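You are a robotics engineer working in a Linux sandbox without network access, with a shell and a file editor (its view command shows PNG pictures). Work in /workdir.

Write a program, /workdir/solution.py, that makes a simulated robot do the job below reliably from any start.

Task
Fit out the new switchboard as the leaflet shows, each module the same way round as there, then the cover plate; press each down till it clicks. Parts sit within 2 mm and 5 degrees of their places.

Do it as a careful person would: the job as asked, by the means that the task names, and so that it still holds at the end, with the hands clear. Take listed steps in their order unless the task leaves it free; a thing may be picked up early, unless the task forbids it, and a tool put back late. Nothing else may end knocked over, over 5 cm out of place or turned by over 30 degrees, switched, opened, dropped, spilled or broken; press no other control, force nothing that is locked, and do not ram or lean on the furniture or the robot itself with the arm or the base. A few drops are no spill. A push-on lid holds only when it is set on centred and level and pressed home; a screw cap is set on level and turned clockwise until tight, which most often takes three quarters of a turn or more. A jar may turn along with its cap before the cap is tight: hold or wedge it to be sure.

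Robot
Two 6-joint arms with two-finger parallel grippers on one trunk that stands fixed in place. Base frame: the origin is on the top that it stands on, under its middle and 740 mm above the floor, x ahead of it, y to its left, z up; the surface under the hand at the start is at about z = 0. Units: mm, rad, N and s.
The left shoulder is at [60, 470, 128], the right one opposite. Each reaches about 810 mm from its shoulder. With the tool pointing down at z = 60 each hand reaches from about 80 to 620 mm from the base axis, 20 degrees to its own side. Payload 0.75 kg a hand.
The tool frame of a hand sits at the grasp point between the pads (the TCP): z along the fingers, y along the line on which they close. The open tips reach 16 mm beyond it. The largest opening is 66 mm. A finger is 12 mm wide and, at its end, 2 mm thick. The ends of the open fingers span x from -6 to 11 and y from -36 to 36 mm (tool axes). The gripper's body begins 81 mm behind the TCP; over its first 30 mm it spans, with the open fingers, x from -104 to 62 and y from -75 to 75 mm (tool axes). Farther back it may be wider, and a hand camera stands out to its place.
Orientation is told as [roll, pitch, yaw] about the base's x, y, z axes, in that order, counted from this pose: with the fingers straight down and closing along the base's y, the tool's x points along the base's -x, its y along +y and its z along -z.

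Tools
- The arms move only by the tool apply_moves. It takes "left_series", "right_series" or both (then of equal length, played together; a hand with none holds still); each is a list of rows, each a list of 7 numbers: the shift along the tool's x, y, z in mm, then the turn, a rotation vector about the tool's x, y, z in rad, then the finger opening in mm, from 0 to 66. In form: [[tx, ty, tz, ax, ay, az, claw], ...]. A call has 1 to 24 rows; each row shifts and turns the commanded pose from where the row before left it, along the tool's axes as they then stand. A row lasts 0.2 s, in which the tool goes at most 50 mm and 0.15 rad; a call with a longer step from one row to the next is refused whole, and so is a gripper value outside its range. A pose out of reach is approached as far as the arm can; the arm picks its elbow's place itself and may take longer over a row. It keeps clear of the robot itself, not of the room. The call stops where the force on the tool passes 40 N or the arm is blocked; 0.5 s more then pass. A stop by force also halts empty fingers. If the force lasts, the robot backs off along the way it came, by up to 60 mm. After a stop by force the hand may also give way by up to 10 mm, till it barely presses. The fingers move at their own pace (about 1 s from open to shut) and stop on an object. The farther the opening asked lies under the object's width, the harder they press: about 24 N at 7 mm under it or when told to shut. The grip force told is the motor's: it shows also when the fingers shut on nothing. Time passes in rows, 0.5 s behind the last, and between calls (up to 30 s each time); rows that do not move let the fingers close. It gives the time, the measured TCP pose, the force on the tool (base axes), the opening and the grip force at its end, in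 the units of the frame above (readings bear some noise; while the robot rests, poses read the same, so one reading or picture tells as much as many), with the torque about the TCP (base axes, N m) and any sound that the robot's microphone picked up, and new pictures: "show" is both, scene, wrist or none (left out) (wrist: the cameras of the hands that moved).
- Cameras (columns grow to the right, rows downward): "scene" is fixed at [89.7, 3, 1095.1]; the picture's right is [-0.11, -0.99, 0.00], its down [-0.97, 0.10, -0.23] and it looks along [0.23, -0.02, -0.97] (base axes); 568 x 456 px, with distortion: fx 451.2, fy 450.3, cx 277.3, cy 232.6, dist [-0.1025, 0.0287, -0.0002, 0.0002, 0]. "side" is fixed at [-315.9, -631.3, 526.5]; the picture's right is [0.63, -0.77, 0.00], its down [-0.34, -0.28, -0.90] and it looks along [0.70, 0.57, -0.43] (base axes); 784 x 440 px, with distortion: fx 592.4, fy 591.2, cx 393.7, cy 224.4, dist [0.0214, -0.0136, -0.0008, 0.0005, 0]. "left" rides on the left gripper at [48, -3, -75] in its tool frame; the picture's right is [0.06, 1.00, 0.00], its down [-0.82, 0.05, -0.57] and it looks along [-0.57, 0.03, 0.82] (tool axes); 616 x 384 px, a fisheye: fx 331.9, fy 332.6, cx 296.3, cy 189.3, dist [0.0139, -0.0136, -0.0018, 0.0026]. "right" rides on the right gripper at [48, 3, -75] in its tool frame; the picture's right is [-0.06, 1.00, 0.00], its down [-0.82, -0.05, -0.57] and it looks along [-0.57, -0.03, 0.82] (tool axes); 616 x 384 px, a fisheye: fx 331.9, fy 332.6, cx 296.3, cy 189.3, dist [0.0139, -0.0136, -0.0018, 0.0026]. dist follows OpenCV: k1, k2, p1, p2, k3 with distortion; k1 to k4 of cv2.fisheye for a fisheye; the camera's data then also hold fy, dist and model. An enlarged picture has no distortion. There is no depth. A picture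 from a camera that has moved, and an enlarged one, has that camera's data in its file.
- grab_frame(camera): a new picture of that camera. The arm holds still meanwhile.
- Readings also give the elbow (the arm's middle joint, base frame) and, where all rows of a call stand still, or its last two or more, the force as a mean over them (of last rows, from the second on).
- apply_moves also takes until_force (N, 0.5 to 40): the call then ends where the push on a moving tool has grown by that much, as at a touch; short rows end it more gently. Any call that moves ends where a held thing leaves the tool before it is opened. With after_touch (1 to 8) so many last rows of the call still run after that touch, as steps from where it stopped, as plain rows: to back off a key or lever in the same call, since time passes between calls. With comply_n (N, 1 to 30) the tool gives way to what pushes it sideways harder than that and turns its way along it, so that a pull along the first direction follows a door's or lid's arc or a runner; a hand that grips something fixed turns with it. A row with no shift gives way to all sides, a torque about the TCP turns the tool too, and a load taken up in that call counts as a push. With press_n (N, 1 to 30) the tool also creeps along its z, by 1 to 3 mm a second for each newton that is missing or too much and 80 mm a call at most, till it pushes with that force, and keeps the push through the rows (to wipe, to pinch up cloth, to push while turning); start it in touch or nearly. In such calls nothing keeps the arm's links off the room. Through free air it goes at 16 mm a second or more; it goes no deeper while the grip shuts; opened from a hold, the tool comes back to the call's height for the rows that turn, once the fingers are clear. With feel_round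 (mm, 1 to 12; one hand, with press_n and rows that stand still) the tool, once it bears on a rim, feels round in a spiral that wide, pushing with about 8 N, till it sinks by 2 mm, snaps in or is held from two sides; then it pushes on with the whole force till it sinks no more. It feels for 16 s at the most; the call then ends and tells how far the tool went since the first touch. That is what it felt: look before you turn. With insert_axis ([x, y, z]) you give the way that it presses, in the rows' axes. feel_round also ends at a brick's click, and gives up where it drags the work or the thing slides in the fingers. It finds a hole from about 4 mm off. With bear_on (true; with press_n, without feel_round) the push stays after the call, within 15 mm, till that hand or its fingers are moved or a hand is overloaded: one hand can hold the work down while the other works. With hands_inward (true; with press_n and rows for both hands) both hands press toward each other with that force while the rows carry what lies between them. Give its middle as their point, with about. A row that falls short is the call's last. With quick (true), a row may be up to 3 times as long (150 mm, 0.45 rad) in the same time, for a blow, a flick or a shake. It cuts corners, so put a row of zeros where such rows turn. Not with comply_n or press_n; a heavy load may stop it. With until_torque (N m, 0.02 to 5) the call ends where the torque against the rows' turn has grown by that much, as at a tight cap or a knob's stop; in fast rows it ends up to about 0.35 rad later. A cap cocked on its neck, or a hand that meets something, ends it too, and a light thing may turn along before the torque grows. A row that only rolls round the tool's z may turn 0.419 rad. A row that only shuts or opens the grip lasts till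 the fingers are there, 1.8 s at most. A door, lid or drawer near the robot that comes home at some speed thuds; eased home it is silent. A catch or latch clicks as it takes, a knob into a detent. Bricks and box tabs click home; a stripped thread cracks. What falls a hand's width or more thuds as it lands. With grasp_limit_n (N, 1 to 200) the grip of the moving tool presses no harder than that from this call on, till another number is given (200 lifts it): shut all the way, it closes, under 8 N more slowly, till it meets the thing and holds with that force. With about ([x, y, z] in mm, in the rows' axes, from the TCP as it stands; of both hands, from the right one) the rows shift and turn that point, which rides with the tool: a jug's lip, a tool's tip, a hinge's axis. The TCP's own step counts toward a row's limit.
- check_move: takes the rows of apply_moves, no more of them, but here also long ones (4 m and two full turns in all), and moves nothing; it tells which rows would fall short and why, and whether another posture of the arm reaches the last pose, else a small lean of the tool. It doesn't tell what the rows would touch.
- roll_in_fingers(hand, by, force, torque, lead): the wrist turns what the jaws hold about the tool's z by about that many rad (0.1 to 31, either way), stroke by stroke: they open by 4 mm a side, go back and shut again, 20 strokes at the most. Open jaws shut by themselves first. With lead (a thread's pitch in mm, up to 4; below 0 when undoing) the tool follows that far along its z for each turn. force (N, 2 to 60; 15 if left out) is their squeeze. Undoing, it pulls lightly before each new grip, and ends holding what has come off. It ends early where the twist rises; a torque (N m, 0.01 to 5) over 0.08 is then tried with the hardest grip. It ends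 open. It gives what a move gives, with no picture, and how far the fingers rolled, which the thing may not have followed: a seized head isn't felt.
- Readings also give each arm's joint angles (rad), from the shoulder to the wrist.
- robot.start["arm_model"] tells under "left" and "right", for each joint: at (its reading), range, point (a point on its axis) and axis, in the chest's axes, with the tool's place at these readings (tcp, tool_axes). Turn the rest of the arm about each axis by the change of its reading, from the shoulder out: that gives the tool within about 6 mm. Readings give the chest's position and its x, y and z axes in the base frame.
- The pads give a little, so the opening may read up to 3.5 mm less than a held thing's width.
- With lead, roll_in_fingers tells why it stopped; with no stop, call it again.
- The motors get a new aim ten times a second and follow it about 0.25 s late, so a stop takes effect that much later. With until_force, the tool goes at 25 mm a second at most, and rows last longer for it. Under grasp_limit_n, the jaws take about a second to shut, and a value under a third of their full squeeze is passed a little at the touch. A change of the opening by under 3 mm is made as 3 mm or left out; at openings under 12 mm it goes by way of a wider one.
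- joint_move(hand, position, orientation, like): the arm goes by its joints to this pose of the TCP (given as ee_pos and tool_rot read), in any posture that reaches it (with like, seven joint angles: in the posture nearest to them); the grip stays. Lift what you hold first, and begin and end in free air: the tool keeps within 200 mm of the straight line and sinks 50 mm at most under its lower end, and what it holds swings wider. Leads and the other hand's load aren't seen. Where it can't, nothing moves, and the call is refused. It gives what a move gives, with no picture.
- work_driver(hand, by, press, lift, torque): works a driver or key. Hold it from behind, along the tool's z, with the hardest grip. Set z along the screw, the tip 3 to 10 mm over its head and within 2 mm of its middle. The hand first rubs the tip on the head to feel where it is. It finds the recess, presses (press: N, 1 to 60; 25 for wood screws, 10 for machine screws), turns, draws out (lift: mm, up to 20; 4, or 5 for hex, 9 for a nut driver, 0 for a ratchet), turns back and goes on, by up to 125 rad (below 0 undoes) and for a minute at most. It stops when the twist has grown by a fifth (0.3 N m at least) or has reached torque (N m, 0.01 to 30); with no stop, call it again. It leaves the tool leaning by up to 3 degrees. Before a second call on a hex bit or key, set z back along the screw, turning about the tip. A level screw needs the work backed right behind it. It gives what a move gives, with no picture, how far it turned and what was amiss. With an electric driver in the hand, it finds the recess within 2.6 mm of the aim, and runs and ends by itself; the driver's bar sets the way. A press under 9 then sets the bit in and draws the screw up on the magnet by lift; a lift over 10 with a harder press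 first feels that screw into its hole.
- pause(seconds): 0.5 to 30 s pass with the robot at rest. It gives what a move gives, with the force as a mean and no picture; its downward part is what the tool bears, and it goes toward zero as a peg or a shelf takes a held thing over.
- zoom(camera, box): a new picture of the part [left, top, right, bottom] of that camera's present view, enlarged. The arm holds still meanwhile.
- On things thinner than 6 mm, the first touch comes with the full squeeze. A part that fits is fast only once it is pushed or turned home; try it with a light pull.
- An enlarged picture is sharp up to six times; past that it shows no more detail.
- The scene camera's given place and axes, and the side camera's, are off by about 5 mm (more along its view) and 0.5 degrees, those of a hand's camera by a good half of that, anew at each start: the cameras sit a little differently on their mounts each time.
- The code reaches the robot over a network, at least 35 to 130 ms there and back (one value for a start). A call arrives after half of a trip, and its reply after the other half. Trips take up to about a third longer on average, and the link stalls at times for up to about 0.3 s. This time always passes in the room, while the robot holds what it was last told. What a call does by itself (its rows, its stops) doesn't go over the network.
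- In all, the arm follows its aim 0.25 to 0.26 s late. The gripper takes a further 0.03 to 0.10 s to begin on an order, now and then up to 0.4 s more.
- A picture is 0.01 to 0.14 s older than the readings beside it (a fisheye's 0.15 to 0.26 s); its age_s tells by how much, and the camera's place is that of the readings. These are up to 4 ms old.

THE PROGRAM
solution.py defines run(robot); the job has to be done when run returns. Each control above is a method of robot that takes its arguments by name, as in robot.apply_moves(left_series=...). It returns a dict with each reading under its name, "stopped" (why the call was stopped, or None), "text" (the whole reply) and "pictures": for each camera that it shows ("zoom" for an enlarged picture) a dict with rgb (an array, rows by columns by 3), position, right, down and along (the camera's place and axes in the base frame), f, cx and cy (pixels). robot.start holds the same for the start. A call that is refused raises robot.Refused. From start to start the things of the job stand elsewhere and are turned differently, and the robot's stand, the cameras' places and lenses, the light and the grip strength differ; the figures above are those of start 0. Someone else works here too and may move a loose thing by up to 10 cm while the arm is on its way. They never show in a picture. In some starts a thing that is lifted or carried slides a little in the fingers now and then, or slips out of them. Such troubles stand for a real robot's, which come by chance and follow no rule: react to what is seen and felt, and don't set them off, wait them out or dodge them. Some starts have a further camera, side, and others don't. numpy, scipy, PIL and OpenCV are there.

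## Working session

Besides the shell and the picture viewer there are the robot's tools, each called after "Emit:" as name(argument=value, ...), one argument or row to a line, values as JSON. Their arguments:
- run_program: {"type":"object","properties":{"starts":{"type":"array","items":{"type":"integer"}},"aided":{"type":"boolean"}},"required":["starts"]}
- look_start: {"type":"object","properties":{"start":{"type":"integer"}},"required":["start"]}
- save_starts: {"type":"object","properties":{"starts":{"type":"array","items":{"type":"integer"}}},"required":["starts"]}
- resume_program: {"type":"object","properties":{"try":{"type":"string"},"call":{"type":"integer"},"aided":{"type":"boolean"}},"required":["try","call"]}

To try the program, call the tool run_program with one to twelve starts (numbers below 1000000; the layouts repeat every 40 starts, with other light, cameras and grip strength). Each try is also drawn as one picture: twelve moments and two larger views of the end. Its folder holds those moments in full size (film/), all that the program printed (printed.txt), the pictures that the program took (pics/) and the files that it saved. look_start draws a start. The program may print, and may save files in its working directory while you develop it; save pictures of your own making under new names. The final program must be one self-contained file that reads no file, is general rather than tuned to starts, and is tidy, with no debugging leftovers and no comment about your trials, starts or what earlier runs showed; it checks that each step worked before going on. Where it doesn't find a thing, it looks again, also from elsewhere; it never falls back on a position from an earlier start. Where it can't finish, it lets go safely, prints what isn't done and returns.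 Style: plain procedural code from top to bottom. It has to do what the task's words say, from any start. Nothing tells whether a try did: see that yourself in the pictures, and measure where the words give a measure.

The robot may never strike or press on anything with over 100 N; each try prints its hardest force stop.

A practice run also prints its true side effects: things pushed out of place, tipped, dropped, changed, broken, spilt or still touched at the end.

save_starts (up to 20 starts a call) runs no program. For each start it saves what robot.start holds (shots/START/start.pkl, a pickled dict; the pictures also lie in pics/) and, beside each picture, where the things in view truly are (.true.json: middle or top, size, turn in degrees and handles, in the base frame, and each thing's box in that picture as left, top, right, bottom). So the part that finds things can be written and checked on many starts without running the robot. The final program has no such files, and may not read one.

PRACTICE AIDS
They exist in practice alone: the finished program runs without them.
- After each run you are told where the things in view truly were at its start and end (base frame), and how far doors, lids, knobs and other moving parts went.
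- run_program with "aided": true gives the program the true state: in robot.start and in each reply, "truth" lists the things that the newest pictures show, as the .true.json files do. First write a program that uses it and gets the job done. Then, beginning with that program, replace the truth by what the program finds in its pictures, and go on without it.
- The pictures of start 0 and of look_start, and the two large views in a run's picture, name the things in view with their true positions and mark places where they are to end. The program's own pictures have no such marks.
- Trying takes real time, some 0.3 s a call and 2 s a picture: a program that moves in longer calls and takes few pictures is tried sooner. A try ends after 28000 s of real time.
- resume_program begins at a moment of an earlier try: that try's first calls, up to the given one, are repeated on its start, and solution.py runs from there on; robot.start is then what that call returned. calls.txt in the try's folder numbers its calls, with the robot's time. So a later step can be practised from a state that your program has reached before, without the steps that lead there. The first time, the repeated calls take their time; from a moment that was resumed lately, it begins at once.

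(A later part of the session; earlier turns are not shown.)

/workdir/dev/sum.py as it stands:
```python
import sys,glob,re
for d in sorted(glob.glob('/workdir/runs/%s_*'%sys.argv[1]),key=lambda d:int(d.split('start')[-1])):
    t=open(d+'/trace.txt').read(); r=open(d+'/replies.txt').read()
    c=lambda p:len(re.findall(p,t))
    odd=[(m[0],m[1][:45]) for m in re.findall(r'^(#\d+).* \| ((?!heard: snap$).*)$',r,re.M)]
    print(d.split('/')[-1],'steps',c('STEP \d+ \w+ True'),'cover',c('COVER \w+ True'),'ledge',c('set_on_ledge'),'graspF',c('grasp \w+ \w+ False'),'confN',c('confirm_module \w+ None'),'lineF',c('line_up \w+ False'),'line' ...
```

```bash
cd /workdir && cat src/b_shapes.py src/c_vision.py; cat dev/hooks.py dev/trace.py dev/run.py
```

```text
# ---------------------------------------------------------------- the parts
# A shape holds points on its edges, solid blocks that hide what is behind them, and
# coloured spots. An edge with a tone is higher in that mix of red, green and blue on
# its inner side; an edge without one takes any contrast.

BOX_TOP = 47.0
TRAY_FLOOR = 4.0
BODY = 18.0
CAP = 10.0
PITCH = 23.5
ROW = 33.0
COVER_THICK = 8.0
WIDE = ("fan", "socket")
SYMMETRIC = ("pilot", "charger", "blank")

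# The leaflet's steps: kind and middle of its slot, with the box's triangle toward +y.
LEAFLET = [("white", -2.5 * PITCH, ROW), ("white", -1.5 * PITCH, ROW),
           ("white", -0.5 * PITCH, ROW), ("white", 0.5 * PITCH, ROW), ("fan", 2 * PITCH, ROW),
           ("pilot", -2.5 * PITCH, -ROW), ("red", -1.5 * PITCH, -ROW), ("socket", 0.0, -ROW),
           ("charger", 1.5 * PITCH, -ROW), ("blank", 2.5 * PITCH, -ROW)]

ANY = (0.0, 0.0, 0.0)
DARKER = (-0.58, -0.58, -0.58)
LIGHTER = (0.58, 0.58, 0.58)
SLATE = (-0.5, 0.0, 1.3)


def line(a, b, inward=UP, tone=ANY, weight=1.0, step=2.0):
    a, b = np.array(a, float), np.array(b, float)
    length = norm(b - a)
    trim = min(1.5, 0.25 * length)
    places = np.linspace(trim, length - trim, max(2, int(length / step)))
    along = (b - a) / length
    return [np.r_[a + along * s, along, inward, tone, weight] for s in places]


def outline(x0, x1, y0, y1, z, tone=ANY, weight=1.0, hole=False, step=2.0):
    corners = np.array([(x0, y0, z), (x1, y0, z), (x1, y1, z), (x0, y1, z)], float)
    inward = np.array([(0, 1, 0), (-1, 0, 0), (0, -1, 0), (1, 0, 0)]) * (-1 if hole else 1)
    return sum((line(corners[i], corners[(i + 1) % 4], inward[i], tone, weight, step)
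                for i in range(4)), [])


def circle(x, y, z, radius, tone=ANY, weight=1.0):
    edges = []
    for angle in np.linspace(0, 2 * np.pi, max(8, int(3 * radius)), endpoint=False):
        out = np.array([np.cos(angle), np.sin(angle), 0])
        edges.append(np.r_[(x, y, z) + radius * out, np.cross(UP, out), -out, tone, weight])
    return edges


def uprights(half_x, half_y, z0, z1):
    return sum((line((x * half_x, y * half_y, z0), (x * half_x, y * half_y, z1), (-x, -y, 0))
                for x in (-1, 1) for y in (-1, 1)), [])


def block(half_x, half_y, z0, z1, x=0.0, y=0.0):
    return [(x - half_x, y - half_y, z0), (x + half_x, y + half_y, z1)]


def spots(colour, xs, ys, z):
    return [(colour, x, y, z) for x in xs for y in ys]


def shape(edges, blocks=(), coloured=()):
    return {"edges": np.array(edges), "blocks": np.array(blocks, float).reshape(-1, 2, 3),
            "colours": [spot[0] for spot in coloured],
            "spots": np.array([spot[1:] for spot in coloured], float).reshape(-1, 3)}


def half_width(kind):
    return 23.25 if kind in WIDE else 11.5


def module_shape(kind):
    """Origin: middle of the cap's underside. The mark of a switch is toward -y."""
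    w = half_width(kind)
    edges = (outline(-w, w, -22, 22, 8.9) + outline(-w, w, -22, 22, 0) + uprights(w, 22, 0, 8.9)
             + outline(1.7 - w, w - 1.7, -19, 19, -16.3) + uprights(w - 1.7, 19, -16.3, 0))
    blocks = [block(w, 22, 0, 8.9), block(w - 1.2, 20.8, 0, CAP), block(w - 1.7, 19, -16.3, 0)]
    rim = spots("white", (-4, 4), (-19.8, 19.8), CAP)
    if kind == "white":
        edges += outline(-6.6, 6.6, -15, -9.4, 11.3, DARKER, step=1.2)
        blocks.append(block(8.5, 9, CAP, 12.6, y=9))
        coloured = spots("black", (-4, 0, 4), (-12.2,), 11.3) + spots("white", (-4, 4), (-3, 4, 12), 12)
    elif kind == "red":
        edges += outline(-6.6, 6.6, -15, -9.4, 11.3, (0, 0.7, 0.7), step=1.2)
        blocks.append(block(8.5, 9, CAP, 12.6, y=9))
        coloured = spots("white", (-4, 0, 4), (-12.2,), 11.3) + spots("red", (-4, 4), (-3, 4, 12), 12)
    elif kind == "pilot":
        edges += outline(-7.4, 7.4, -14, 14, 11.2, (0, 0, -1), 0.3)
        coloured = rim + spots("orange", (-3, 3), (-9, 0, 9), 12.4)
    elif kind == "charger":
        edges += outline(-6.6, 6.6, 6, 12, 10.3, (0, 0.5, 0.9), step=1.2)
        edges += outline(-6.6, 6.6, -12, -6, 10.3, (0, 0.5, 0.9), step=1.2)
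        coloured = spots("blue", (-3, 3), (-9, 9), 10.3) + spots("black", (-4, 4), (-17, 0, 17), CAP)
    elif kind == "socket":
        holes = [(0, 11, 3.8), (-8.5, -0.7, 2.4), (8.5, -0.7, 2.4), (-9.5, -11.2, 3), (9.5, -11.2, 3)]
        edges += sum((circle(x, y, 10.15, radius, DARKER) for x, y, radius in holes), [])
        coloured = ([("black", x, y, CAP) for x, y, _ in holes] + spots("white", (-17, 17), (-17, 0, 17), CAP)
                    + spots("white", (-9.5, 9.5), (11,), CAP) + spots("white", (0,), (-11, 0), CAP))
    elif kind == "fan":
        edges += outline(-6.6, 6.6, -19.75, -15.25, 10.15, DARKER, step=1.2)
        blocks += [block(13.7, 7, CAP, 21), block(7, 13.7, CAP, 21), block(11, 11, CAP, 21)]
        coloured = (spots("black", (-4, 0, 4), (-17.5,), CAP) + spots("white", (-18, 18), (-17, 17), CAP)
                    + spots("white", (0,), (18,), CAP) + spots("white", (-6, 6), (-6, 6), 21))
    else:
        coloured = spots("grey", (-4, 0, 4), (-12.2, 0, 12.2), CAP)
    return shape(edges, blocks, coloured)


MODULES = {kind: module_shape(kind) for kind, _, _ in LEAFLET}


def box_shape(filled=0):
    """Origin: middle of the top. The first `filled` slots hold their modules."""
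    edges = outline(-112.5, 112.5, -73.5, 73.5, 0, (-0.7, 0, 0.7), step=3)
    corners = np.array([(-9, 55.5, 0.2), (9, 55.5, 0.2), (0, 70.2, 0.2)])
    for i in range(3):
        a, b = corners[i], corners[(i + 1) % 3]
        edges += line(a, b, np.cross(UP, b - a) / norm(b - a), (0.7, 0.7, 0))
    blocks = [block(112.5, 73.5, -BOX_TOP, 0)]
    coloured = (spots("yellow", (-3, 0, 3), (58, 60), 0) + spots("slate", (-95, -50, 50, 95), (-63, 0, 63), 0)
                + spots("slate", (0,), (-63, 0), 0) + spots("slate", (-90, 90), (-33, 33), 0))
    for step, (kind, x, y) in enumerate(LEAFLET):
        if step >= filled:
            w = half_width(kind) - 1.3
            edges += outline(x - w, x + w, y - 19.5, y + 19.5, 0, SLATE, hole=True)
            continue
        part = MODULES[kind]
        top = part["edges"][part["edges"][:, 2] > 8]
        edges += list((top + np.r_[x, y, np.zeros(11)]) * np.r_[np.ones(12), 0.4])
        blocks += list(part["blocks"] + (x, y, 0))
    return shape(edges, blocks, coloured)


BOXES = [box_shape(filled) for filled in range(len(LEAFLET) + 1)]
WINDOW_X, WINDOW_NEAR, WINDOW_FAR = 70.85, 10.4, 55.6


def cover_shape():
    """Origin: middle of the underside. It is the same either way round."""
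    edges = outline(-112.35, 112.35, -73.5, 73.5, COVER_THICK, LIGHTER, step=3)
    edges = [edge for edge in edges if abs(edge[0]) < 107 or abs(edge[1]) < 68]
    blocks = [block(112.5, WINDOW_NEAR, 0, COVER_THICK - 0.5)]
    for side in (-1, 1):
        y0, y1 = sorted((side * WINDOW_NEAR, side * WINDOW_FAR))
        edges += outline(-WINDOW_X, WINDOW_X, y0, y1, COVER_THICK, LIGHTER, hole=True, step=2.5)
        blocks.append(block(112.5, (73.5 - WINDOW_FAR) / 2, 0, COVER_THICK - 0.5, y=side * (73.5 + WINDOW_FAR) / 2))
        blocks.append(block((112.5 - WINDOW_X) / 2, 73.5, 0, COVER_THICK - 0.5, x=side * (112.5 + WINDOW_X) / 2))
    coloured = (spots("cream", (-92, -45, 0, 45, 92), (-65, 0, 65), COVER_THICK)
                + spots("cream", (-92, 92), (-33, 33), COVER_THICK))
    return shape(edges, blocks, coloured)


COVER = cover_shape()

# A finger's outline in the tool's frame, with y counted from its pad.
TIP = np.array([2.9, 0.0, 16.6])
FINGER_EDGES = np.array([[(7.3, 0.0, 17.0), (-1.45, -0.2, 16.4)], [(-1.45, -0.2, 16.4), (-22.0, 5.5, -41.0)],
                         [(7.9, 3.1, 16.8), (15.8, 17.7, -20.5)]])
FINGER_OUTLINE = np.array([(-42, 11, -96), (-1.45, -0.2, 16.4), (7.3, 0, 17), (7.9, 3.1, 16.8), (14, 14.4, -12),
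                           (25, 7, -35), (27, 45, -35), (35, 90, -60), (10, 60, -100)], float)


def finger_points(points, side, gap):
    return (points + (0, gap / 2, 0)) * (1, side, 1)


def fingers_shape(gap):
    edges = []
    for side in (-1, 1):
        for ends, step in zip(FINGER_EDGES, (0.8, 2.5, 2.0)):
            a, b = finger_points(ends, side, gap)
            edges += line(a, b, finger_points(np.array([0, 8.0, -10]), side, gap) - a, DARKER, step=step)
    return shape(edges)


# ---------------------------------------------------------------- seeing
# A view is a picture with "pose" (its camera in the base frame, as well as that is
# known), "pixels" (its colours as floats) and "free" (1 where no finger is in the way).

GLOW = 0.25


def make_view(picture, pose=None):
    view = dict(picture)
    view["pose"] = stated_camera(picture) if pose is None else pose
    view["pixels"] = picture["rgb"].astype(np.float32)
    view["free"] = np.ones(picture["rgb"].shape[:2], np.uint8)
    return view


def mask_fingers(view, mount, gap):
    steps = np.linspace(0, 1, 8)[None, :, None]
    ring = FINGER_OUTLINE[:, None] * (1 - steps) + np.roll(FINGER_OUTLINE, -1, 0)[:, None] * steps
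    for side in (-1, 1):
        pixels = project(view, apply(inverse(mount), finger_points(ring.reshape(-1, 3), side, gap)))
        polygon = [np.clip(pixels, -5000, 5000).round().astype(np.int32)]
        cv2.fillPoly(view["free"], polygon, 0)
        cv2.polylines(view["free"], polygon, True, 0, int(view["f"] / 45))


def sample(image, pixels):
    pixels = pixels.astype(np.float32).reshape(len(pixels), -1, 2)
    return cv2.remap(image, pixels[..., 0], pixels[..., 1], cv2.INTER_LINEAR)


def hidden(points, eye, blocks, margin):
    """Which points lie behind one of the blocks, each grown by the margin."""
    if not len(blocks) or not len(points):
        return np.zeros(len(points), bool)
    ray = (eye - points + 1e-9)[:, None]
    a = (blocks[None, :, 0] - margin - points[:, None]) / ray
    b = (blocks[None, :, 1] + margin - points[:, None]) / ray
    enter, leave = np.minimum(a, b).max(2), np.maximum(a, b).min(2)
    return ((leave > np.maximum(enter, 0)) & (enter < 1)).any(1)


def in_sight(view, part, pose, points, others=()):
    """Which of a part's points the view shows. Others: (shape, pose) that may be in front."""
    world = apply(pose, points)
    local = apply(inverse(view["pose"]), world)
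    pixels = project(view, local)
    height, width = view["free"].shape
    seen = (local[:, 2] > 10) & (pixels > 3).all(1) & (pixels < (width - 4, height - 4)).all(1)
    seen[seen] = view["free"][pixels[seen, 1].astype(int), pixels[seen, 0].astype(int)] > 0
    eye = view["pose"][:3, 3]
    seen &= ~hidden(points, apply(inverse(pose), eye), part["blocks"], -0.12)
    for other, place in others:
        back = inverse(place)
        seen &= ~hidden(apply(back, world), apply(back, eye), other["blocks"], 1.2)
    return seen


def find_edges(view, part, pose, reach, others=()):
    """Looks up to `reach` pixels across each edge in sight for the picture's own edge. Also
    tells to which side, and how strongly, the light bleeds over it."""
    edges = part["edges"][in_sight(view, part, pose, part["edges"][:, :3], others)]
    if not len(edges):
        return edges, np.zeros((0, 2)), np.zeros((0, 2)), np.zeros(0), np.zeros(0)
    to_camera = inverse(view["pose"]) @ pose
    pixels = project(view, apply(to_camera, edges[:, :3]))
    along = project(view, apply(to_camera, edges[:, :3] + 0.1 * edges[:, 3:6])) - pixels
    along /= np.linalg.norm(along, axis=1, keepdims=True) + 1e-9
    across = along[:, ::-1] * (1, -1)
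    inner = project(view, apply(to_camera, edges[:, :3] + 0.01 * edges[:, 6:9])) - pixels
    across *= np.where((inner * across).sum(1) < 0, -1, 1)[:, None]
    offsets = np.arange(-reach - 1.5, reach + 1.51, 0.5)
    grid = pixels[:, None] + across[:, None] * offsets[None, :, None]
    profile = sum(sample(view["pixels"], grid + k * along[:, None]) for k in (-1.8, -0.6, 0.6, 1.8)) / 4
    slope = profile[:, 4:] - profile[:, :-4]
    offsets = offsets[2:-2]
    toned = edges[:, 9:12].any(1)[:, None]
    strength = np.where(toned, (slope * edges[:, None, 9:12]).sum(2), np.linalg.norm(slope, axis=2))
    strength *= sample(view["free"], grid[:, 2:-2]) > 0
    middle = strength[:, 1:-1]
    peak = (middle >= strength[:, :-2]) & (middle > strength[:, 2:]) & (middle > 0)
    merit = peak * np.sqrt(np.abs(middle)) * np.exp(-0.5 * (offsets[1:-1] / reach) ** 2)
    index, rows = merit.argmax(1) + 1, np.arange(len(edges))
    before, best, after = (strength[rows, index + k] for k in (-1, 0, 1))
    offset = offsets[index] + 0.25 * (before - after) / np.minimum(before - 2 * best + after, -1e-6)
    floor = 2.5 + 0.025 * profile.mean((1, 2))
    trust = np.clip((best / floor - 1) / 1.5, 0, 1) * (merit.max(1) > 0)
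    outer, inner = (profile[rows, np.clip(index + k, 0, profile.shape[1] - 1)] for k in (-3, 7))
    bright, step = np.maximum(outer, inner), (outer - inner).mean(1)
    bleed = step / (bright.mean(1) + 5) + 2 * np.clip(step / 40, -1, 1) * np.clip((bright - 240) / 12, 0, 1).mean(1)
    return edges, pixels + across * np.where(trust > 0, offset, 0)[:, None], across, trust, bleed


def fit(view, part, guess, spread, reaches=(8, 4, 2.5, 2), others=(), start=None, axes=None):
    """Fits a part's edges to the view. Spread: how far (mm and rad, along the part's or the
    given axes) it may be from the guess. Gives the pose, how many edge points were matched,
    and which share that is of those in sight, of all, and of the toned ones in sight."""
    pose, glow = guess if start is None else start, GLOW
    basis = np.eye(3) if axes is None else guess[:3, :3].T @ axes
    basis = block_diag(basis, basis, 1)
    prior = basis @ np.diag(1 / np.square([*spread, 0.1])) @ basis.T
    for reach in reaches:
        edges, targets, across, trust, bleed = find_edges(view, part, pose, reach, others)
        points, scale = edges[:, :3], 0.25 * reach
        for _ in range(4):
            to_camera = inverse(view["pose"]) @ pose
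            pixels = project(view, apply(to_camera, points))
            error = ((targets - pixels) * across).sum(1) - glow * bleed
            pull = np.stack([((project(view, apply(to_camera, points + 0.01 * axis)) - pixels)
                              * across).sum(1) / 0.01 for axis in np.eye(3)], 1)
            jacobian = np.c_[pull, np.cross(points, pull), bleed]
            weight = trust * edges[:, 12] / (1 + (error / scale) ** 2) ** 2 / (2 * scale) ** 2
            slope = jacobian.T @ (weight * error) - prior @ np.r_[as_six(inverse(guess) @ pose), glow - GLOW]
            change = np.linalg.solve(prior + jacobian.T @ (jacobian * weight[:, None]), slope)
            pose, glow = pose @ nudge(change[:6]), glow + change[6]
    matched, toned = trust * (np.abs(error) < 1.0), edges[:, 9:12].any(1)
    wanted = max(toned.sum(), 0.5 * part["edges"][:, 9:12].any(1).sum())
    return {"pose": pose, "count": matched.sum(), "share": matched.sum() / max(len(edges), 1),
            "seen": matched.sum() / len(part["edges"]), "marks": matched[toned].sum() / wanted if wanted else 1.0}


def colour_likeness(pixels, colour):
    """From 0 to 1: how much each pixel looks like the named colour, in light or shade."""
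    red, green, blue = (pixels[..., k] + 4.0 for k in range(3))
    warm, lime, light = np.log(red / blue), np.log(green * green / (red * blue)) / 2, green

    def within(value, low, high, soft):
        return np.clip(np.minimum(value - low, high - value) / soft + 1, 0, 1)

    warm_range, lime_range, light_range = COLOURS[colour]
    return (within(warm, *warm_range, 0.12) * within(lime, *lime_range, 0.08)
            * within(np.log(light), *np.log(light_range), 0.3))


# Ranges of log(red / blue), of green's excess over both, and of green itself.
COLOURS = {"white": ((-0.15, 0.16), (-0.05, 0.07), (115, 270)),
           "grey": ((-0.28, 0.05), (-0.05, 0.05), (70, 185)),
           "black": ((-0.3, 0.25), (-0.08, 0.1), (4, 100)),
           "slate": ((-0.38, 0.05), (-0.05, 0.09), (28, 125)),
           "cream": ((0.06, 0.3), (0.03, 0.16), (115, 270)),
           "red": ((0.9, 4), (-2, -0.3), (4, 100)),
           "orange": ((1.0, 4), (0.05, 2), (55, 200)),
           "yellow": ((0.6, 4), (0.25, 2), (65, 270)),
           "blue": ((-2.5, -0.6), (0.0, 0.7), (75, 200))}


def colour_match(view, part, pose, others=()):
    """How well the poorer spots in sight show their colour, for the worst of the part's colours."""
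    values = {}
    seen = in_sight(view, part, pose, part["spots"] + (0, 0, 0.8), others)
    pixels = sample(view["pixels"], project(view, apply(inverse(view["pose"]) @ pose, part["spots"])))[:, 0]
    for colour, pixel, visible in zip(part["colours"], pixels, seen):
        if visible:
            values.setdefault(colour, []).append(colour_likeness(pixel, colour))
    return min((float(np.mean(sorted(each)[:1 + len(each) // 3])) for each in values.values()), default=0.0)


def top_view(view, pose, half, cell):
    """The view laid onto the plane z = 0 of the pose, and where that is covered."""
    x, y = np.meshgrid(np.arange(-half[0], half[0] + 0.1, cell), np.arange(-half[1], half[1] + 0.1, cell))
    local = apply(inverse(view["pose"]) @ pose, np.stack([x, y, 0 * x], -1))
    pixels = project(view, local)
    blur = 0.4 * cell * view["f"] / norm(view["pose"][:3, 3] - pose[:3, 3])
    image = cv2.GaussianBlur(view["pixels"], (0, 0), blur) if blur > 0.5 else view["pixels"]
    covered = (sample(view["free"].astype(np.float32), pixels) > 0.99) & (local[..., 2] > 10)
    return sample(image, pixels), cv2.erode(covered.astype(np.uint8), np.ones((3, 3), np.uint8))


def search(view, part, guess, level, span, yaws, cell, count=3):
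    """Slides and turns the part's top, which is `level` above its origin, over the view:
    up to `span` (mm) along the guess's x and y and by each of the yaws. Gives the best poses."""
    edges = part["edges"][np.abs(part["edges"][:, 2] - level) < 2]
    size = int(np.ceil(np.linalg.norm(edges[:, :2], axis=1).max() / cell)) + 2
    cells = np.ceil(np.array(span) / cell) + size
    image, covered = top_view(view, guess @ frame((0, 0, level)), cells * cell, cell)
    gx, gy = (cv2.Sobel(np.sqrt(image), cv2.CV_32F, *order) for order in ((1, 0), (0, 1)))
    xx, yy, xy = (gx * gx).sum(2), (gy * gy).sum(2), (gx * gy).sum(2)
    maps = [value / (xx + yy + 12) * covered for value in (xx - yy, 2 * xy)]
    colours = sorted(set(part["colours"]))
    maps += [(colour_likeness(image, colour) - 0.3) * covered for colour in colours]
    shape_2d = [cv2.getOptimalDFTSize(n) for n in image.shape[:2]]
    spectra = [np.fft.rfft2(cv2.GaussianBlur(m.astype(np.float32), (0, 0), 0.8), shape_2d) for m in maps]
    rows, columns = image.shape[0] - 2 * size, image.shape[1] - 2 * size
    best, best_yaw = np.full((rows, columns), -9.0), np.zeros((rows, columns))
    for yaw in yaws:
        axes = turn((0, 0, yaw))[:2, :2]
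        angle = 2 * (np.arctan2(edges[:, 4], edges[:, 3]) + np.pi / 2 + yaw)
        marks = [(edges[:, :2], np.cos(angle) / len(edges)), (edges[:, :2], np.sin(angle) / len(edges))]
        for colour in colours:
            points = part["spots"][[name == colour for name in part["colours"]], :2]
            marks.append((points, 0.5 / len(points) / len(colours)))
        total = 0
        for spectrum, (points, values) in zip(spectra, marks):
            template = np.zeros((2 * size + 1, 2 * size + 1), np.float32)
            index = np.round(points @ axes.T / cell).astype(int) + size
            np.add.at(template, (index[:, 1], index[:, 0]), values)
            total = total + spectrum * np.conj(np.fft.rfft2(template, shape_2d))
        score = np.fft.irfft2(total, shape_2d)[:rows, :columns]
        best_yaw[score > best] = yaw
        best = np.maximum(best, score)
    poses = []
    for _ in range(count):
        row, column = np.unravel_index(best.argmax(), best.shape)
        x, y = (np.array([column, row]) + size - cells) * cell
        poses.append(guess @ flat(x, y, 0, best_yaw[row, column]))
        cv2.circle(best, (int(column), int(row)), 4, -9.0, -1)
    return poses


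ALL_ROUND = np.radians(np.arange(0, 360, 6))
LOOSE = [10, 10, 12, 0.08, 0.08, 0.15]


def find(view, part, guess, level, span, yaws, count=3, others=(), spread=LOOSE):
    """The likeliest poses of a part near the guess, each fitted and rated, the best first."""
    size = np.abs(part["edges"][:, :2]).max()
    results = []
    for pose in search(view, part, guess, level, span, yaws, 1.4 if size < 50 else 2.5, count):
        pixel = norm(pose[:3, 3] - view["pose"][:3, 3]) / view["f"]
        reach = np.clip(0.07 * size / pixel, 4, 14)
        result = fit(view, part, pose, spread, (reach, reach / 2, 2.5, 2), others)
        result["colour"] = colour_match(view, part, result["pose"], others)
        results.append(result)
    return sorted(results, key=lambda result: -result["share"] - result["colour"])



# ---- dev hooks
import pickle, time as _time
np.set_printoptions(precision=1, suppress=True, linewidth=200)
LOG = []
def show6(T): return np.r_[T[:3,3],np.degrees(Rotation.from_matrix(T[:3,:3]).as_euler('xyz'))]
def dump(): pickle.dump(LOG, open('log.pkl', 'wb'))
class Proxy:
    def __init__(s, robot):
        s._r = robot; s.start = robot.start; s.Refused = robot.Refused; s.n = 0; s.f = open('replies.txt', 'w')
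    def __getattr__(s, name):
        fn = getattr(s._r, name)
        def call(**kw):
            t0 = _time.time(); r = fn(**kw); s.n += 1; t1 = _time.time(); own = t0 - getattr(s, 't1') if 't1' in s.__dict__ else 0; s.t1 = t1
            odd = [l for l in r.get('text', '').split('\n') if (l.split(':')[0] not in r or 'reach' in l or 'heard' in l) and 'allow a turn' not in l] + ([str(r['stopped'])] if r.get('stopped') else [])
            h = 'left' if 'left_series' in kw else 'right' if 'right_series' in kw else None
            line = f"#{s.n} t={r.get('time')} w={own:.1f}+{t1-t0:.1f} {name} {kw.get('camera', '')}"
            if h and name == 'apply_moves': line += f"{h} rows={len(kw[h+'_series'])} claw={kw[h+'_series'][-1][6]:.0f} p={r[h+'_ee_pos']} rot={r[h+'_tool_rot']} F={r[h+'_wrist_force']} gap={r[h+'_finger_gap']} grip={r[h+'_gripper_force']} q={r[h+'_joint angles']}"
            s.f.write(line + (' | ' + ' | '.join(odd) if odd and name != 'grab_frame' else '') + '\n'); s.f.flush()
            return r
        return call

# ---- dev trace
TR = SimpleNamespace(f=None, robot=None, fits=[])
def tr(*a): print(f'#{TR.robot.n}', *a, file=TR.f, flush=True)
def _sc(r): return '%.2f/m%.2f%s/%d %s' % (r['share'], r['marks'], '/c%.2f' % r['colour'] if 'colour' in r else '', r['count'], show6(r['pose']).round(1))
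def _name(part):
    for k, v in MODULES.items():
        if v is part: return k
    for k, v in enumerate(BOXES):
        if v is part: return f'box{k}'
    return 'cover' if part is COVER else 'fingers'
_look, _fit, _find = look, fit, find
VIEWS = {}
def look(arm):
    v = _look(arm); v['n'] = TR.robot.n
    VIEWS[v['n']] = dict(name=arm.name, pose=v['pose'], tool=arm.pose, mount=arm.mount, gap=arm.gap, cam={k: v[k] for k in ('f', 'fy', 'cx', 'cy', 'dist', 'model')})
    return v
DEPTH = [0]
def fit(view, part, guess, *a, **k):
    r = _fit(view, part, guess, *a, **k)
    if not DEPTH[0] and 'n' in view and _name(part) != 'fingers':
        TR.fits.append((view['n'], _name(part), guess, r)); tr('   fit', _name(part), _sc(r))
    return r
def find(view, part, guess, *a, **k):
    DEPTH[0] += 1; rs = _find(view, part, guess, *a, **k); DEPTH[0] -= 1
    TR.fits.append((view['n'], _name(part), guess, rs[0])); tr('   find in', view['n'], _name(part), ' | '.join(_sc(r) for r in rs[:2]))
    return rs
def _wrap(name, say):
    inner = globals()[name]
    def outer(*a, **k):
        r = inner(*a, **k); tr(name, say(r, *a)); return r
    globals()[name] = outer
def _short(r): return show6(r).round(1) if isinstance(r, np.ndarray) and r.shape == (4, 4) else r
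for _n in 'calibrate_camera seek_box confirm_module insert_module set_on_ledge seat_height seat_module press_on put_back cover_height lay_cover seat_cover line_up'.split():
    if _n in globals(): _wrap(_n, lambda r, *a: f'{a[0].name} {_short(r)} F={a[0].force}')
_wrap('calibrate_joints', lambda r, arm: f'{r} {np.degrees(arm.error)} {show6(arm.box)}')
_wrap('grasp', lambda r, arm, part, pose, grip, *a: f'{arm.name} {_name(part)} {r} gap {arm.gap} lean {np.degrees(np.arcsin(grip[2,0])):.0f} held {show6(inverse(arm.load.pose)@frame(TIP,DOWN_AXES)) if arm.load else None}')
_wrap('observe', lambda r, arm, *a: f'{r} held {show6(inverse(arm.load.pose)@frame(TIP,DOWN_AXES)) if arm.load else None} at {show6(inverse(arm.box)@arm.pose@arm.load.pose) if arm.load else None}')
_wrap('fit_cover', lambda r, arm: f'COVER {r[0].name} {r[1]}')
_wrap('plan', lambda r, arm, *a: f'{r.way} {r.cost:.1f} {None if r.ledge is None else r.ledge[:2,3]}')
_wrap('hold_over', lambda r, arm, target, height, *a: f'{height:.1f} -> {show6(offset_from(arm, target))} F={arm.force}')
_wrap('feed_in', lambda r, arm, *a: f'{r}')
_wrap('fit_module', lambda r, arm, step, *a: f'STEP {step} {r[0].name} {r[1]}')
_run = run
def run(robot):
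    TR.robot = Proxy(robot); TR.f = open('trace.txt', 'w')
    try: _run(TR.robot)
    finally: pickle.dump((VIEWS, TR.fits), open('fits.pkl', 'wb'))
exec(open('/workdir/dev/viz.py').read())
from PIL import Image
class Run:
        s.path=path if '/' in path else glob.glob(f'/workdir/runs/{path}*')[0]
        s.V,s.F=pickle.load(open(s.path+'/fits.pkl','rb'))
        s.files=dict(zip(s.V,sorted((f for f in glob.glob(s.path+'/pics/*.png') if '/000_' not in f),key=lambda f:int(f.split('/')[-1].split('_')[0]))))
    def view(s,n):
        d=s.V[n]; rgb=np.array(Image.open(s.files[n]).convert('RGB'))
        v=make_view(dict(d['cam'],rgb=rgb),d['pose']); mask_fingers(v,d['mount'],d['gap']); v['tool']=d['tool']; v['n']=n
        return v
    def part(s,name):
        return MODULES[name] if name in MODULES else COVER if name=='cover' else BOXES[int(name[3:])]
    def items(s,n):
        out={}
        for m,name,g,r in s.F:
            if m==n and (name not in out or r['count']>out[name]['count']): out[name]=r
        return [(s.part(k),r['pose']) for k,r in out.items()]
    def show(s,ns,cols=2,scale=1,over=True,crop=None):
        ims=[]
        for n in ns:
            im=draw(s.view(n),s.items(n) if over else [],scale=scale,mask=False)
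            if crop: im=im[crop[1]*scale:crop[3]*scale,crop[0]*scale:crop[2]*scale].copy()
            cv2.putText(im,str(n),(5,18),0,0.6,(0,255,255),2); ims.append(im)
        while len(ims)%cols: ims.append(0*ims[0])
        cv2.imwrite('/workdir/v/a.png',np.vstack([np.hstack(ims[i:i+cols]) for i in range(0,len(ims),cols)]))
```

```bash
cd /workdir && python3 -W ignore dev/sum.py 019; grep -c "left the tool" runs/019_*/replies.txt; ls runs/019_start18
```

```text
019_start1 steps 10 cover 1 ledge 1 graspF 1 confN 2 lineF 1 line 13 feed 11 press 13 calls 684 obsF 1 putback 0 [('#607', 'stopped in row 5 (right hand): the held thing')]
019_start5 steps 10 cover 1 ledge 5 graspF 1 confN 2 lineF 0 line 17 feed 12 press 14 calls 750 obsF 0 putback 0 [('#232', 'heard: pop')]
019_start9 steps 10 cover 1 ledge 1 graspF 1 confN 0 lineF 0 line 13 feed 12 press 14 calls 622 obsF 0 putback 0 []
019_start12 steps 10 cover 1 ledge 1 graspF 1 confN 0 lineF 1 line 13 feed 11 press 11 calls 553 obsF 1 putback 0 [('#70', 'heard: pop'), ('#501', 'stopped in row 7 (right hand): the held thing')]
019_start13 steps 10 cover 1 ledge 0 graspF 1 confN 5 lineF 0 line 11 feed 11 press 12 calls 586 obsF 0 putback 0 [('#525', 'stopped in row 5 (right hand): the held thing')]
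019_start16 steps 10 cover 1 ledge 5 graspF 1 confN 3 lineF 0 line 16 feed 11 press 11 calls 663 obsF 0 putback 0 []
019_start17 steps 10 cover 1 ledge 0 graspF 0 confN 0 lineF 0 line 11 feed 11 press 11 calls 494 obsF 0 putback 0 []
019_start18 steps 10 cover 1 ledge 1 graspF 0 confN 1 lineF 0 line 12 feed 11 press 13 calls 542 obsF 0 putback 0 [('#475', 'heard: pop')]
019_start21 steps 10 cover 1 ledge 3 graspF 0 confN 0 lineF 3 line 16 feed 11 press 11 calls 623 obsF 3 putback 1 []
019_start25 steps 9 cover 0 ledge 0 graspF 5 confN 35 lineF 0 line 9 feed 9 press 9 calls 791 obsF 0 putback 0 [('#542', 'right hand out of reach, approached as far as'), ('#563', 'right hand out of reach, approached as far as'), ('#599', 'stopped in row 3 (left hand): the arm was blo'), ('#686', 'left hand out of reach, approached as far as '), ('#768', 'stopped in row 17 (right hand): the arm was b'), ('#780', 'stopped in row 8 (right hand): the arm was bl')]
019_start37 steps 9 cover 0 ledge 2 graspF 0 confN 8 lineF 4 line 16 feed 11 press 13 calls 662 obsF 4 putback 1 [('#525', 'heard: pop'), ('#603', 'stopped in row 3 (left hand): the arm was blo'), ('#620', 'stopped in row 5 (right hand): the arm was bl'), ('#623', 'stopped in row 3 (right hand): the arm was bl'), ('#632', 'right hand out of reach, approached as far as'), ('#648', 'stopped in row 8 (right hand): the arm was bl')]
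019_start39 steps 10 cover 1 ledge 1 graspF 1 confN 0 lineF 0 line 12 feed 11 press 17 calls 639 obsF 0 putback 0 [('#525', 'left hand out of reach, approached as far as '), ('#575', 'stopped in row 20 (right hand): the arm was b')]
runs/019_start1/replies.txt:1
runs/019_start12/replies.txt:1
runs/019_start13/replies.txt:1
runs/019_start16/replies.txt:0
runs/019_start17/replies.txt:0
runs/019_start18/replies.txt:0
runs/019_start21/replies.txt:0
runs/019_start25/replies.txt:0
runs/019_start37/replies.txt:0
runs/019_start39/replies.txt:0
runs/019_start5/replies.txt:0
runs/019_start9/replies.txt:0
calls.txt
film
film.png
fits.pkl
pics
printed.txt
replies.txt
solution.py
trace.txt
```

```bash
cd /workdir && for s in 18 5 12 37; do echo == $s; grep -n -B7 -A2 "pop" runs/019_start$s/replies.txt | cut -c1-190; done
```

```text
== 18
468-#468 t=None w=0.0+1.7 grab_frame right
469-#469 t=490.5 w=0.0+1.6 apply_moves right rows=1 claw=0 p=[224.1, -295.2, 33.4] rot=[-0.066, -0.145, 0.487] F=[0.3, -0.8, 4.8] gap=20.0 grip=27.9 q=[0.916, -0.204, 0.0, 2.519, -0.18, 0.73
470-#470 t=492.1 w=0.0+2.7 apply_moves right rows=5 claw=0 p=[222.3, -297.2, 126.0] rot=[-0.073, -0.141, 0.477] F=[0.4, -0.3, -6.5] gap=20.4 grip=28.0 q=[0.923, -0.408, 0.0, 2.334, -0.14, 1.
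471-#471 t=493.1 w=0.0+1.3 pause 
472-#472 t=None w=0.0+1.9 grab_frame right
473-#473 t=494.7 w=0.3+2.4 apply_moves right rows=3 claw=0 p=[279.3, -206.5, 127.5] rot=[-0.072, -0.141, 0.48] F=[-3.6, -5.2, -4.0] gap=20.0 grip=27.9 q=[0.951, -0.056, 0.0, 1.988, -0.141, 1
474-#474 t=496.4 w=0.0+2.7 apply_moves right rows=6 claw=0 p=[280.3, -203.1, 128.3] rot=[0.026, -0.175, -0.15] F=[3.6, 4.2, -1.2] gap=20.0 grip=28.5 q=[0.963, -0.051, 0.0, 1.981, -0.161, 1.1
475:#475 t=498.5 w=0.0+3.5 apply_moves right rows=7 claw=0 p=[272.0, 62.2, 114.6] rot=[0.026, -0.176, -0.16] F=[-5.4, -17.4, -4.7] gap=20.0 grip=27.8 q=[1.25, 0.834, 0.0, 0.651, -0.169, 1.60
476-#476 t=499.5 w=0.0+1.5 pause 
477-#477 t=None w=0.0+1.9 grab_frame right
== 5
225-#225 t=None w=0.0+1.9 grab_frame left
226-#226 t=246.8 w=0.0+1.5 apply_moves left rows=5 claw=60 p=[352.9, -30.2, 66.6] rot=[-0.049, -0.366, 0.108] F=[1.0, -2.2, 4.5] gap=59.6 grip=0.5 q=[1.154, 0.759, 0.0, 0.986, -0.349, 1.253,
227-#227 t=247.9 w=0.0+1.2 pause 
228-#228 t=None w=0.0+1.6 grab_frame left
229-#229 t=248.7 w=0.0+1.0 apply_moves left rows=1 claw=60 p=[352.7, -30.5, 66.4] rot=[-0.047, -0.375, 0.106] F=[2.5, -8.1, 10.2] gap=59.9 grip=1.6 q=[1.157, 0.759, 0.0, 0.988, -0.36, 1.251,
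230-#230 t=249.8 w=0.0+1.4 pause 
231-#231 t=None w=0.0+1.7 grab_frame left
232:#232 t=251.5 w=0.0+2.4 apply_moves left rows=1 claw=0 p=[353.1, -29.7, 66.5] rot=[-0.051, -0.379, 0.11] F=[-0.2, 0.3, 6.1] gap=42.9 grip=32.9 q=[1.157, 0.752, 0.0, 1.0, -0.365, 1.241, 1.
233-#233 t=252.7 w=0.0+2.0 apply_moves left rows=3 claw=0 p=[351.1, -29.8, 111.3] rot=[-0.033, -0.368, 0.106] F=[1.3, -2.1, -5.6] gap=42.9 grip=32.9 q=[1.159, 0.744, 0.0, 0.862, -0.344, 1.39
234-#234 t=253.4 w=0.0+1.0 apply_moves left rows=1 claw=0 p=[351.9, -30.7, 120.7] rot=[-0.033, -0.372, 0.09] F=[-2.8, 7.4, -3.8] gap=42.9 grip=32.7 q=[1.159, 0.744, 0.0, 0.834, -0.344, 1.419
== 12
63-#63 t=76.0 w=0.0+1.3 apply_moves left rows=1 claw=0 p=[184.7, -47.1, 81.2] rot=[-0.03, -0.281, -1.374] F=[0.1, -5.7, 9.6] gap=0.0 grip=25.5 q=[1.318, 0.482, 0.0, 1.405, 0.056, 0.977, -0.0
64-#64 t=76.8 w=0.0+1.5 apply_moves left rows=1 claw=0 p=[184.8, -47.4, 80.9] rot=[-0.029, -0.286, -1.372] F=[1.4, -3.9, 13.8] gap=0.0 grip=25.7 q=[1.318, 0.48, 0.0, 1.408, 0.056, 0.969, -0.
65-#65 t=77.6 w=0.0+1.5 apply_moves left rows=1 claw=0 p=[185.0, -48.6, 80.7] rot=[-0.03, -0.292, -1.372] F=[1.0, -0.6, 14.5] gap=0.0 grip=26.3 q=[1.318, 0.48, 0.0, 1.41, 0.056, 0.962, -0.08
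66-#66 t=78.4 w=0.0+1.4 apply_moves left rows=1 claw=0 p=[185.7, -49.7, 80.7] rot=[-0.03, -0.3, -1.372] F=[0.5, -0.5, 18.1] gap=0.0 grip=25.4 q=[1.316, 0.48, 0.0, 1.414, 0.056, 0.949, -0.086
67-#67 t=79.2 w=0.0+1.4 apply_moves left rows=1 claw=0 p=[185.9, -50.2, 80.6] rot=[-0.028, -0.308, -1.372] F=[0.5, -1.0, 19.6] gap=0.0 grip=25.4 q=[1.318, 0.478, 0.0, 1.417, 0.054, 0.941, -0
68-#68 t=80.0 w=0.0+1.6 apply_moves left rows=1 claw=0 p=[186.5, -51.9, 74.7] rot=[-0.028, -0.309, -1.37] F=[3.4, -12.6, 11.9] gap=0.0 grip=25.6 q=[1.316, 0.49, 0.0, 1.421, 0.056, 0.925, -0.
69-#69 t=81.2 w=0.0+2.9 apply_moves left rows=3 claw=0 p=[187.0, -52.7, 73.8] rot=[-0.026, -0.309, -1.372] F=[-0.2, 1.7, -2.8] gap=0.0 grip=26.6 q=[1.318, 0.494, 0.0, 1.417, 0.052, 0.925, -0
70:#70 t=82.3 w=0.0+1.7 apply_moves left rows=2 claw=0 p=[186.1, -50.9, 102.5] rot=[-0.028, -0.297, -1.374] F=[-0.3, -0.1, -5.4] gap=0.0 grip=25.5 q=[1.316, 0.466, 0.0, 1.36, 0.052, 1.023, -
71-#71 t=83.4 w=0.0+1.3 pause  | heard: snap
72-#72 t=None w=0.0+2.1 grab_frame left
== 37
518-#518 t=None w=0.0+1.9 grab_frame left
519-#519 t=612.5 w=0.0+2.6 apply_moves left rows=1 claw=0 p=[152.2, 93.0, 67.7] rot=[0.037, 0.099, 0.057] F=[1.3, -4.7, 6.5] gap=42.9 grip=22.0 q=[1.286, 0.253, 0.0, 1.792, 0.096, 1.155, 1.2
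520-#520 t=613.7 w=0.0+2.2 apply_moves left rows=3 claw=0 p=[152.2, 98.3, 116.0] rot=[0.07, 0.106, 0.069] F=[1.2, -2.2, -16.4] gap=43.2 grip=21.7 q=[1.281, 0.197, 0.0, 1.702, 0.091, 1.335, 1
521-#521 t=614.9 w=0.0+2.3 apply_moves left rows=3 claw=0 p=[154.9, 92.6, 119.3] rot=[0.019, 0.305, 0.058] F=[-4.9, 12.0, -9.3] gap=43.2 grip=21.8 q=[1.18, 0.223, 0.0, 1.677, 0.288, 1.37, 1.
522-#522 t=616.1 w=0.0+1.9 pause 
523-#523 t=None w=0.0+1.8 grab_frame left
524-#524 t=617.5 w=0.3+2.6 apply_moves left rows=1 claw=0 p=[156.8, 92.0, 126.1] rot=[0.023, 0.312, 0.053] F=[1.2, -0.1, -13.4] gap=43.2 grip=21.4 q=[1.175, 0.225, 0.0, 1.653, 0.291, 1.4, 1.
525:#525 t=622.7 w=0.0+9.1 apply_moves left rows=23 claw=0 p=[310.5, 30.5, 203.7] rot=[0.005, -0.014, -2.826] F=[-7.6, 12.6, -5.2] gap=43.2 grip=21.8 q=[1.047, 0.564, 0.0, 0.829, 0.014, 1.74
526-#526 t=623.8 w=0.0+1.6 pause 
527-#527 t=None w=0.0+1.7 grab_frame left
```

```bash
cd /workdir && grep -v "   fi" runs/019_start18/trace.txt | awk '{n=substr($1,2)+0; if (n>=440 && n<=500) print}' | cut -c1-170
```

```text
#440 insert_module left True F=-2.0
#447 press_on left True F=0.7
#450 seat_height left -0.726345822125694 F=-4.6
#450 seat_module left True F=-4.6
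#450 fit_module STEP 9 left True
#470 grasp right cover True gap 20.4 lean -7 held [ 1.2 -0.   1.3  0.2 -7.5  0. ]
#475 hold_over 55.0 -> [ 1.3 -0.5 49.8 -0.7 -0.2  0.3] F=-4.7
#477 observe True held [ 0.9 -0.   3.2 -1.3 11.3  0.8] at [  5.1  -7.9  47.8   1.3 -19.    3.3]
#478 hold_over 55.0 -> [ -0.1 -10.3  53.3  -0.4  -0.3  -0.2] F=-2.5
#480 observe True held [ 8.2 -0.   3.2 -1.2 11.2  0.8] at [ -8.2 -10.6  54.9  -0.4  -0.1  -0. ]
#481 hold_over 30.0 -> [-2.7 -5.  29.6 -0.3  0.3 -0.3] F=-1.0
#483 observe True held [ 0.9 -0.   3.2 -1.2 11.3  0.8] at [ 5.3 -4.3 29.8 -0.4  0.2 -0.2]
#484 hold_over 30.0 -> [ 0.5 -1.1 20.8 -0.4  0.1  0.1] F=-2.4
#486 observe True held [ 0.8 -0.   3.2 -1.2 11.2  0.7] at [ 0.5 -2.1 14.2 -1.3  0.1 -0. ]
#487 hold_over 19.0 -> [-0.9  0.7 26.6  0.7 -0.1 -0. ] F=0.1
#489 observe True held [ 0.8 -0.   3.2 -1.2 11.3  0.7] at [-1.   0.6 26.6  1.2 -0.2  0. ]
#490 hold_over 19.0 -> [-0.7  0.6 28.1  0.9 -0.2  0.3] F=2.0
#492 observe True held [ 0.7  0.   3.2 -1.2 11.3  0.7] at [-0.5  0.5 28.1  1.  -0.3  0.4]
#493 hold_over 19.0 -> [ 2.4 -0.7 20.6  0.2  0.1 -0.1] F=-0.3
#495 observe True held [ 0.8 -0.   3.2 -1.2 11.3  0.7] at [ 2.2 -0.8 20.4  0.1  0.2 -0.1]
#496 hold_over 19.0 -> [-0.4 -0.6  8.  -0.8  0.3 -0.3] F=2.5
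#498 observe True held [ 0.9 -0.   3.2 -1.4 11.7  0.5] at [-0.2 -0.7  7.9 -1.3 -0.4 -0.2]
#498 line_up right True F=1.0
#498 feed_in True
#500 lay_cover right True F=0.4
```

```bash
cd /workdir && for s in 18 5 12 37; do echo == $s; grep "heard" runs/019_start$s/replies.txt | sed -E 's/ w=.*\|/ |/' | tr '\n' ';'; echo; done; grep -h "heard" runs/01[5-9]_*/replies.txt | sed -E 's/^[^|]*\|//' | sort | uniq -c; grep -v "   fi" runs/019_start12/trace.txt | awk '{n=substr($1,2)+0; if (n>=40 && n<=80) print}' | cut -c1-170; sed -n 60,75p runs/019_start12/calls.txt | cut -c1-200
```

```text
== 18
#57 t=65.8 | heard: snap;#125 t=130.3 | heard: snap;#165 t=168.4 | heard: snap;#212 t=217.7 | heard: snap;#264 t=276.9 | heard: snap;#298 t=312.1 | heard: snap;#334 t=348.9 | heard: snap;#372 t=386.6 | heard: snap;#406 t=421.6 | heard: snap;#446 t=467.6 | heard: snap;#475 t=498.5 | heard: pop;#517 t=540.3 | heard: snap;
== 5
#60 t=67.5 | heard: snap;#92 t=102.6 | heard: snap;#127 t=142.6 | heard: snap;#170 t=195.1 | heard: snap;#232 t=251.5 | heard: pop;#256 t=274.9 | heard: snap;#312 t=341.6 | heard: snap;#383 t=418.6 | heard: snap;#458 t=496.1 | heard: snap;#536 t=575.5 | heard: snap;#612 t=653.5 | heard: snap;#691 t=748.8 | heard: snap;#742 t=798.7 | heard: snap;
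== 12
#68 t=80.0 | heard: snap;#70 t=82.3 | heard: pop;#71 t=83.4 | heard: snap;#133 t=156.8 | heard: snap;#175 t=206.9 | heard: snap;#227 t=272.3 | heard: snap;#269 t=320.2 | heard: snap;#321 t=383.5 | heard: snap;#356 t=426.4 | heard: snap;#401 t=477.9 | heard: snap;#441 t=523.6 | heard: snap;#476 t=565.6 | heard: snap;#545 t=637.3 | heard: snap;
== 37
#61 t=74.2 | heard: snap;#100 t=117.1 | heard: snap;#138 t=161.8 | heard: snap;#176 t=207.8 | heard: snap;#211 t=247.2 | heard: snap;#247 t=286.9 | heard: snap;#281 t=325.2 | heard: snap;#316 t=367.7 | heard: snap;#350 t=406.6 | heard: snap;#464 t=558.5 | heard: snap;#525 t=622.7 | heard: pop;
      4  heard: pop
    131  heard: snap
      1  heard: thud | stopped in row 5 (right hand): the held thing left the tool; the commanded pose is now the measured one
#43 grasp left white True gap 42.8 lean -15 held [  -1.8   -0.    -2.8    0.6  -15.1 -179.9]
#44 hold_over 50.0 -> [ 1.1  0.9 50.5 -0.8 -0.1 -0.3] F=-2.2
#46 observe True held [ -2.   -0.1  -2.9   0.6 -15.4 179.8] at [-57.3  33.5  50.5  -0.7  -0.2   0. ]
#47 hold_over 29.0 -> [-1.9 -0.2 32.  -0.3  0.1 -0.1] F=3.8
#49 observe True held [ -2.   -0.1  -3.    0.5 -15.3 179.8] at [-60.2  32.7  31.1  -0.4   0.   -0. ]
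#49 line_up left True F=3.8
#50 hold_over 25.1 -> [-1.4 -0.1 24.9  0.1  0.1 -0.1] F=2.8
#51 hold_over 24.9 -> [ 0.1 -0.2 22.2  0.2 -0.1  0.2] F=-2.2
#52 hold_over 18.0 -> [ 0.4  0.1 19.9  0.2 -0.   0.2] F=3.1
#53 hold_over 16.4 -> [-0.3 -0.6 17.5 -0.2  0.  -0. ] F=3.3
#54 hold_over 14.0 -> [ 0.1 -0.3 14.4 -0.2  0.1 -0.1] F=3.1
#54 feed_in True
#55 hold_over 2.0 -> [-0.7  0.1  5.2 -0.   0.2 -0.1] F=7.3
#57 insert_module left True F=2.2
#69 press_on left True F=-2.8
#72 seat_height left 0.39850368355978105 F=-4.6
#72 seat_module left True F=-4.6
#72 fit_module STEP 0 left True
#72 plan crosswise to right 10.1 [ 95. -45.]
#76 confirm_module left [229.2 439.6  21.5  -0.1  -0.4 -89.4] F=0.7
#76 plan crosswise to right 10.1 [ 95. -45.]
60 73.1 s apply_moves
61 74.3 s apply_moves
62 75.1 s apply_moves
63 76.0 s apply_moves
64 76.8 s apply_moves
65 77.6 s apply_moves
66 78.4 s apply_moves
67 79.2 s apply_moves
68 80.0 s apply_moves
69 81.2 s apply_moves
70 82.3 s apply_moves
71 83.4 s pause
72 83.5 s grab_frame
73 84.7 s apply_moves
74 88.1 s apply_moves
75 89.2 s pause
```

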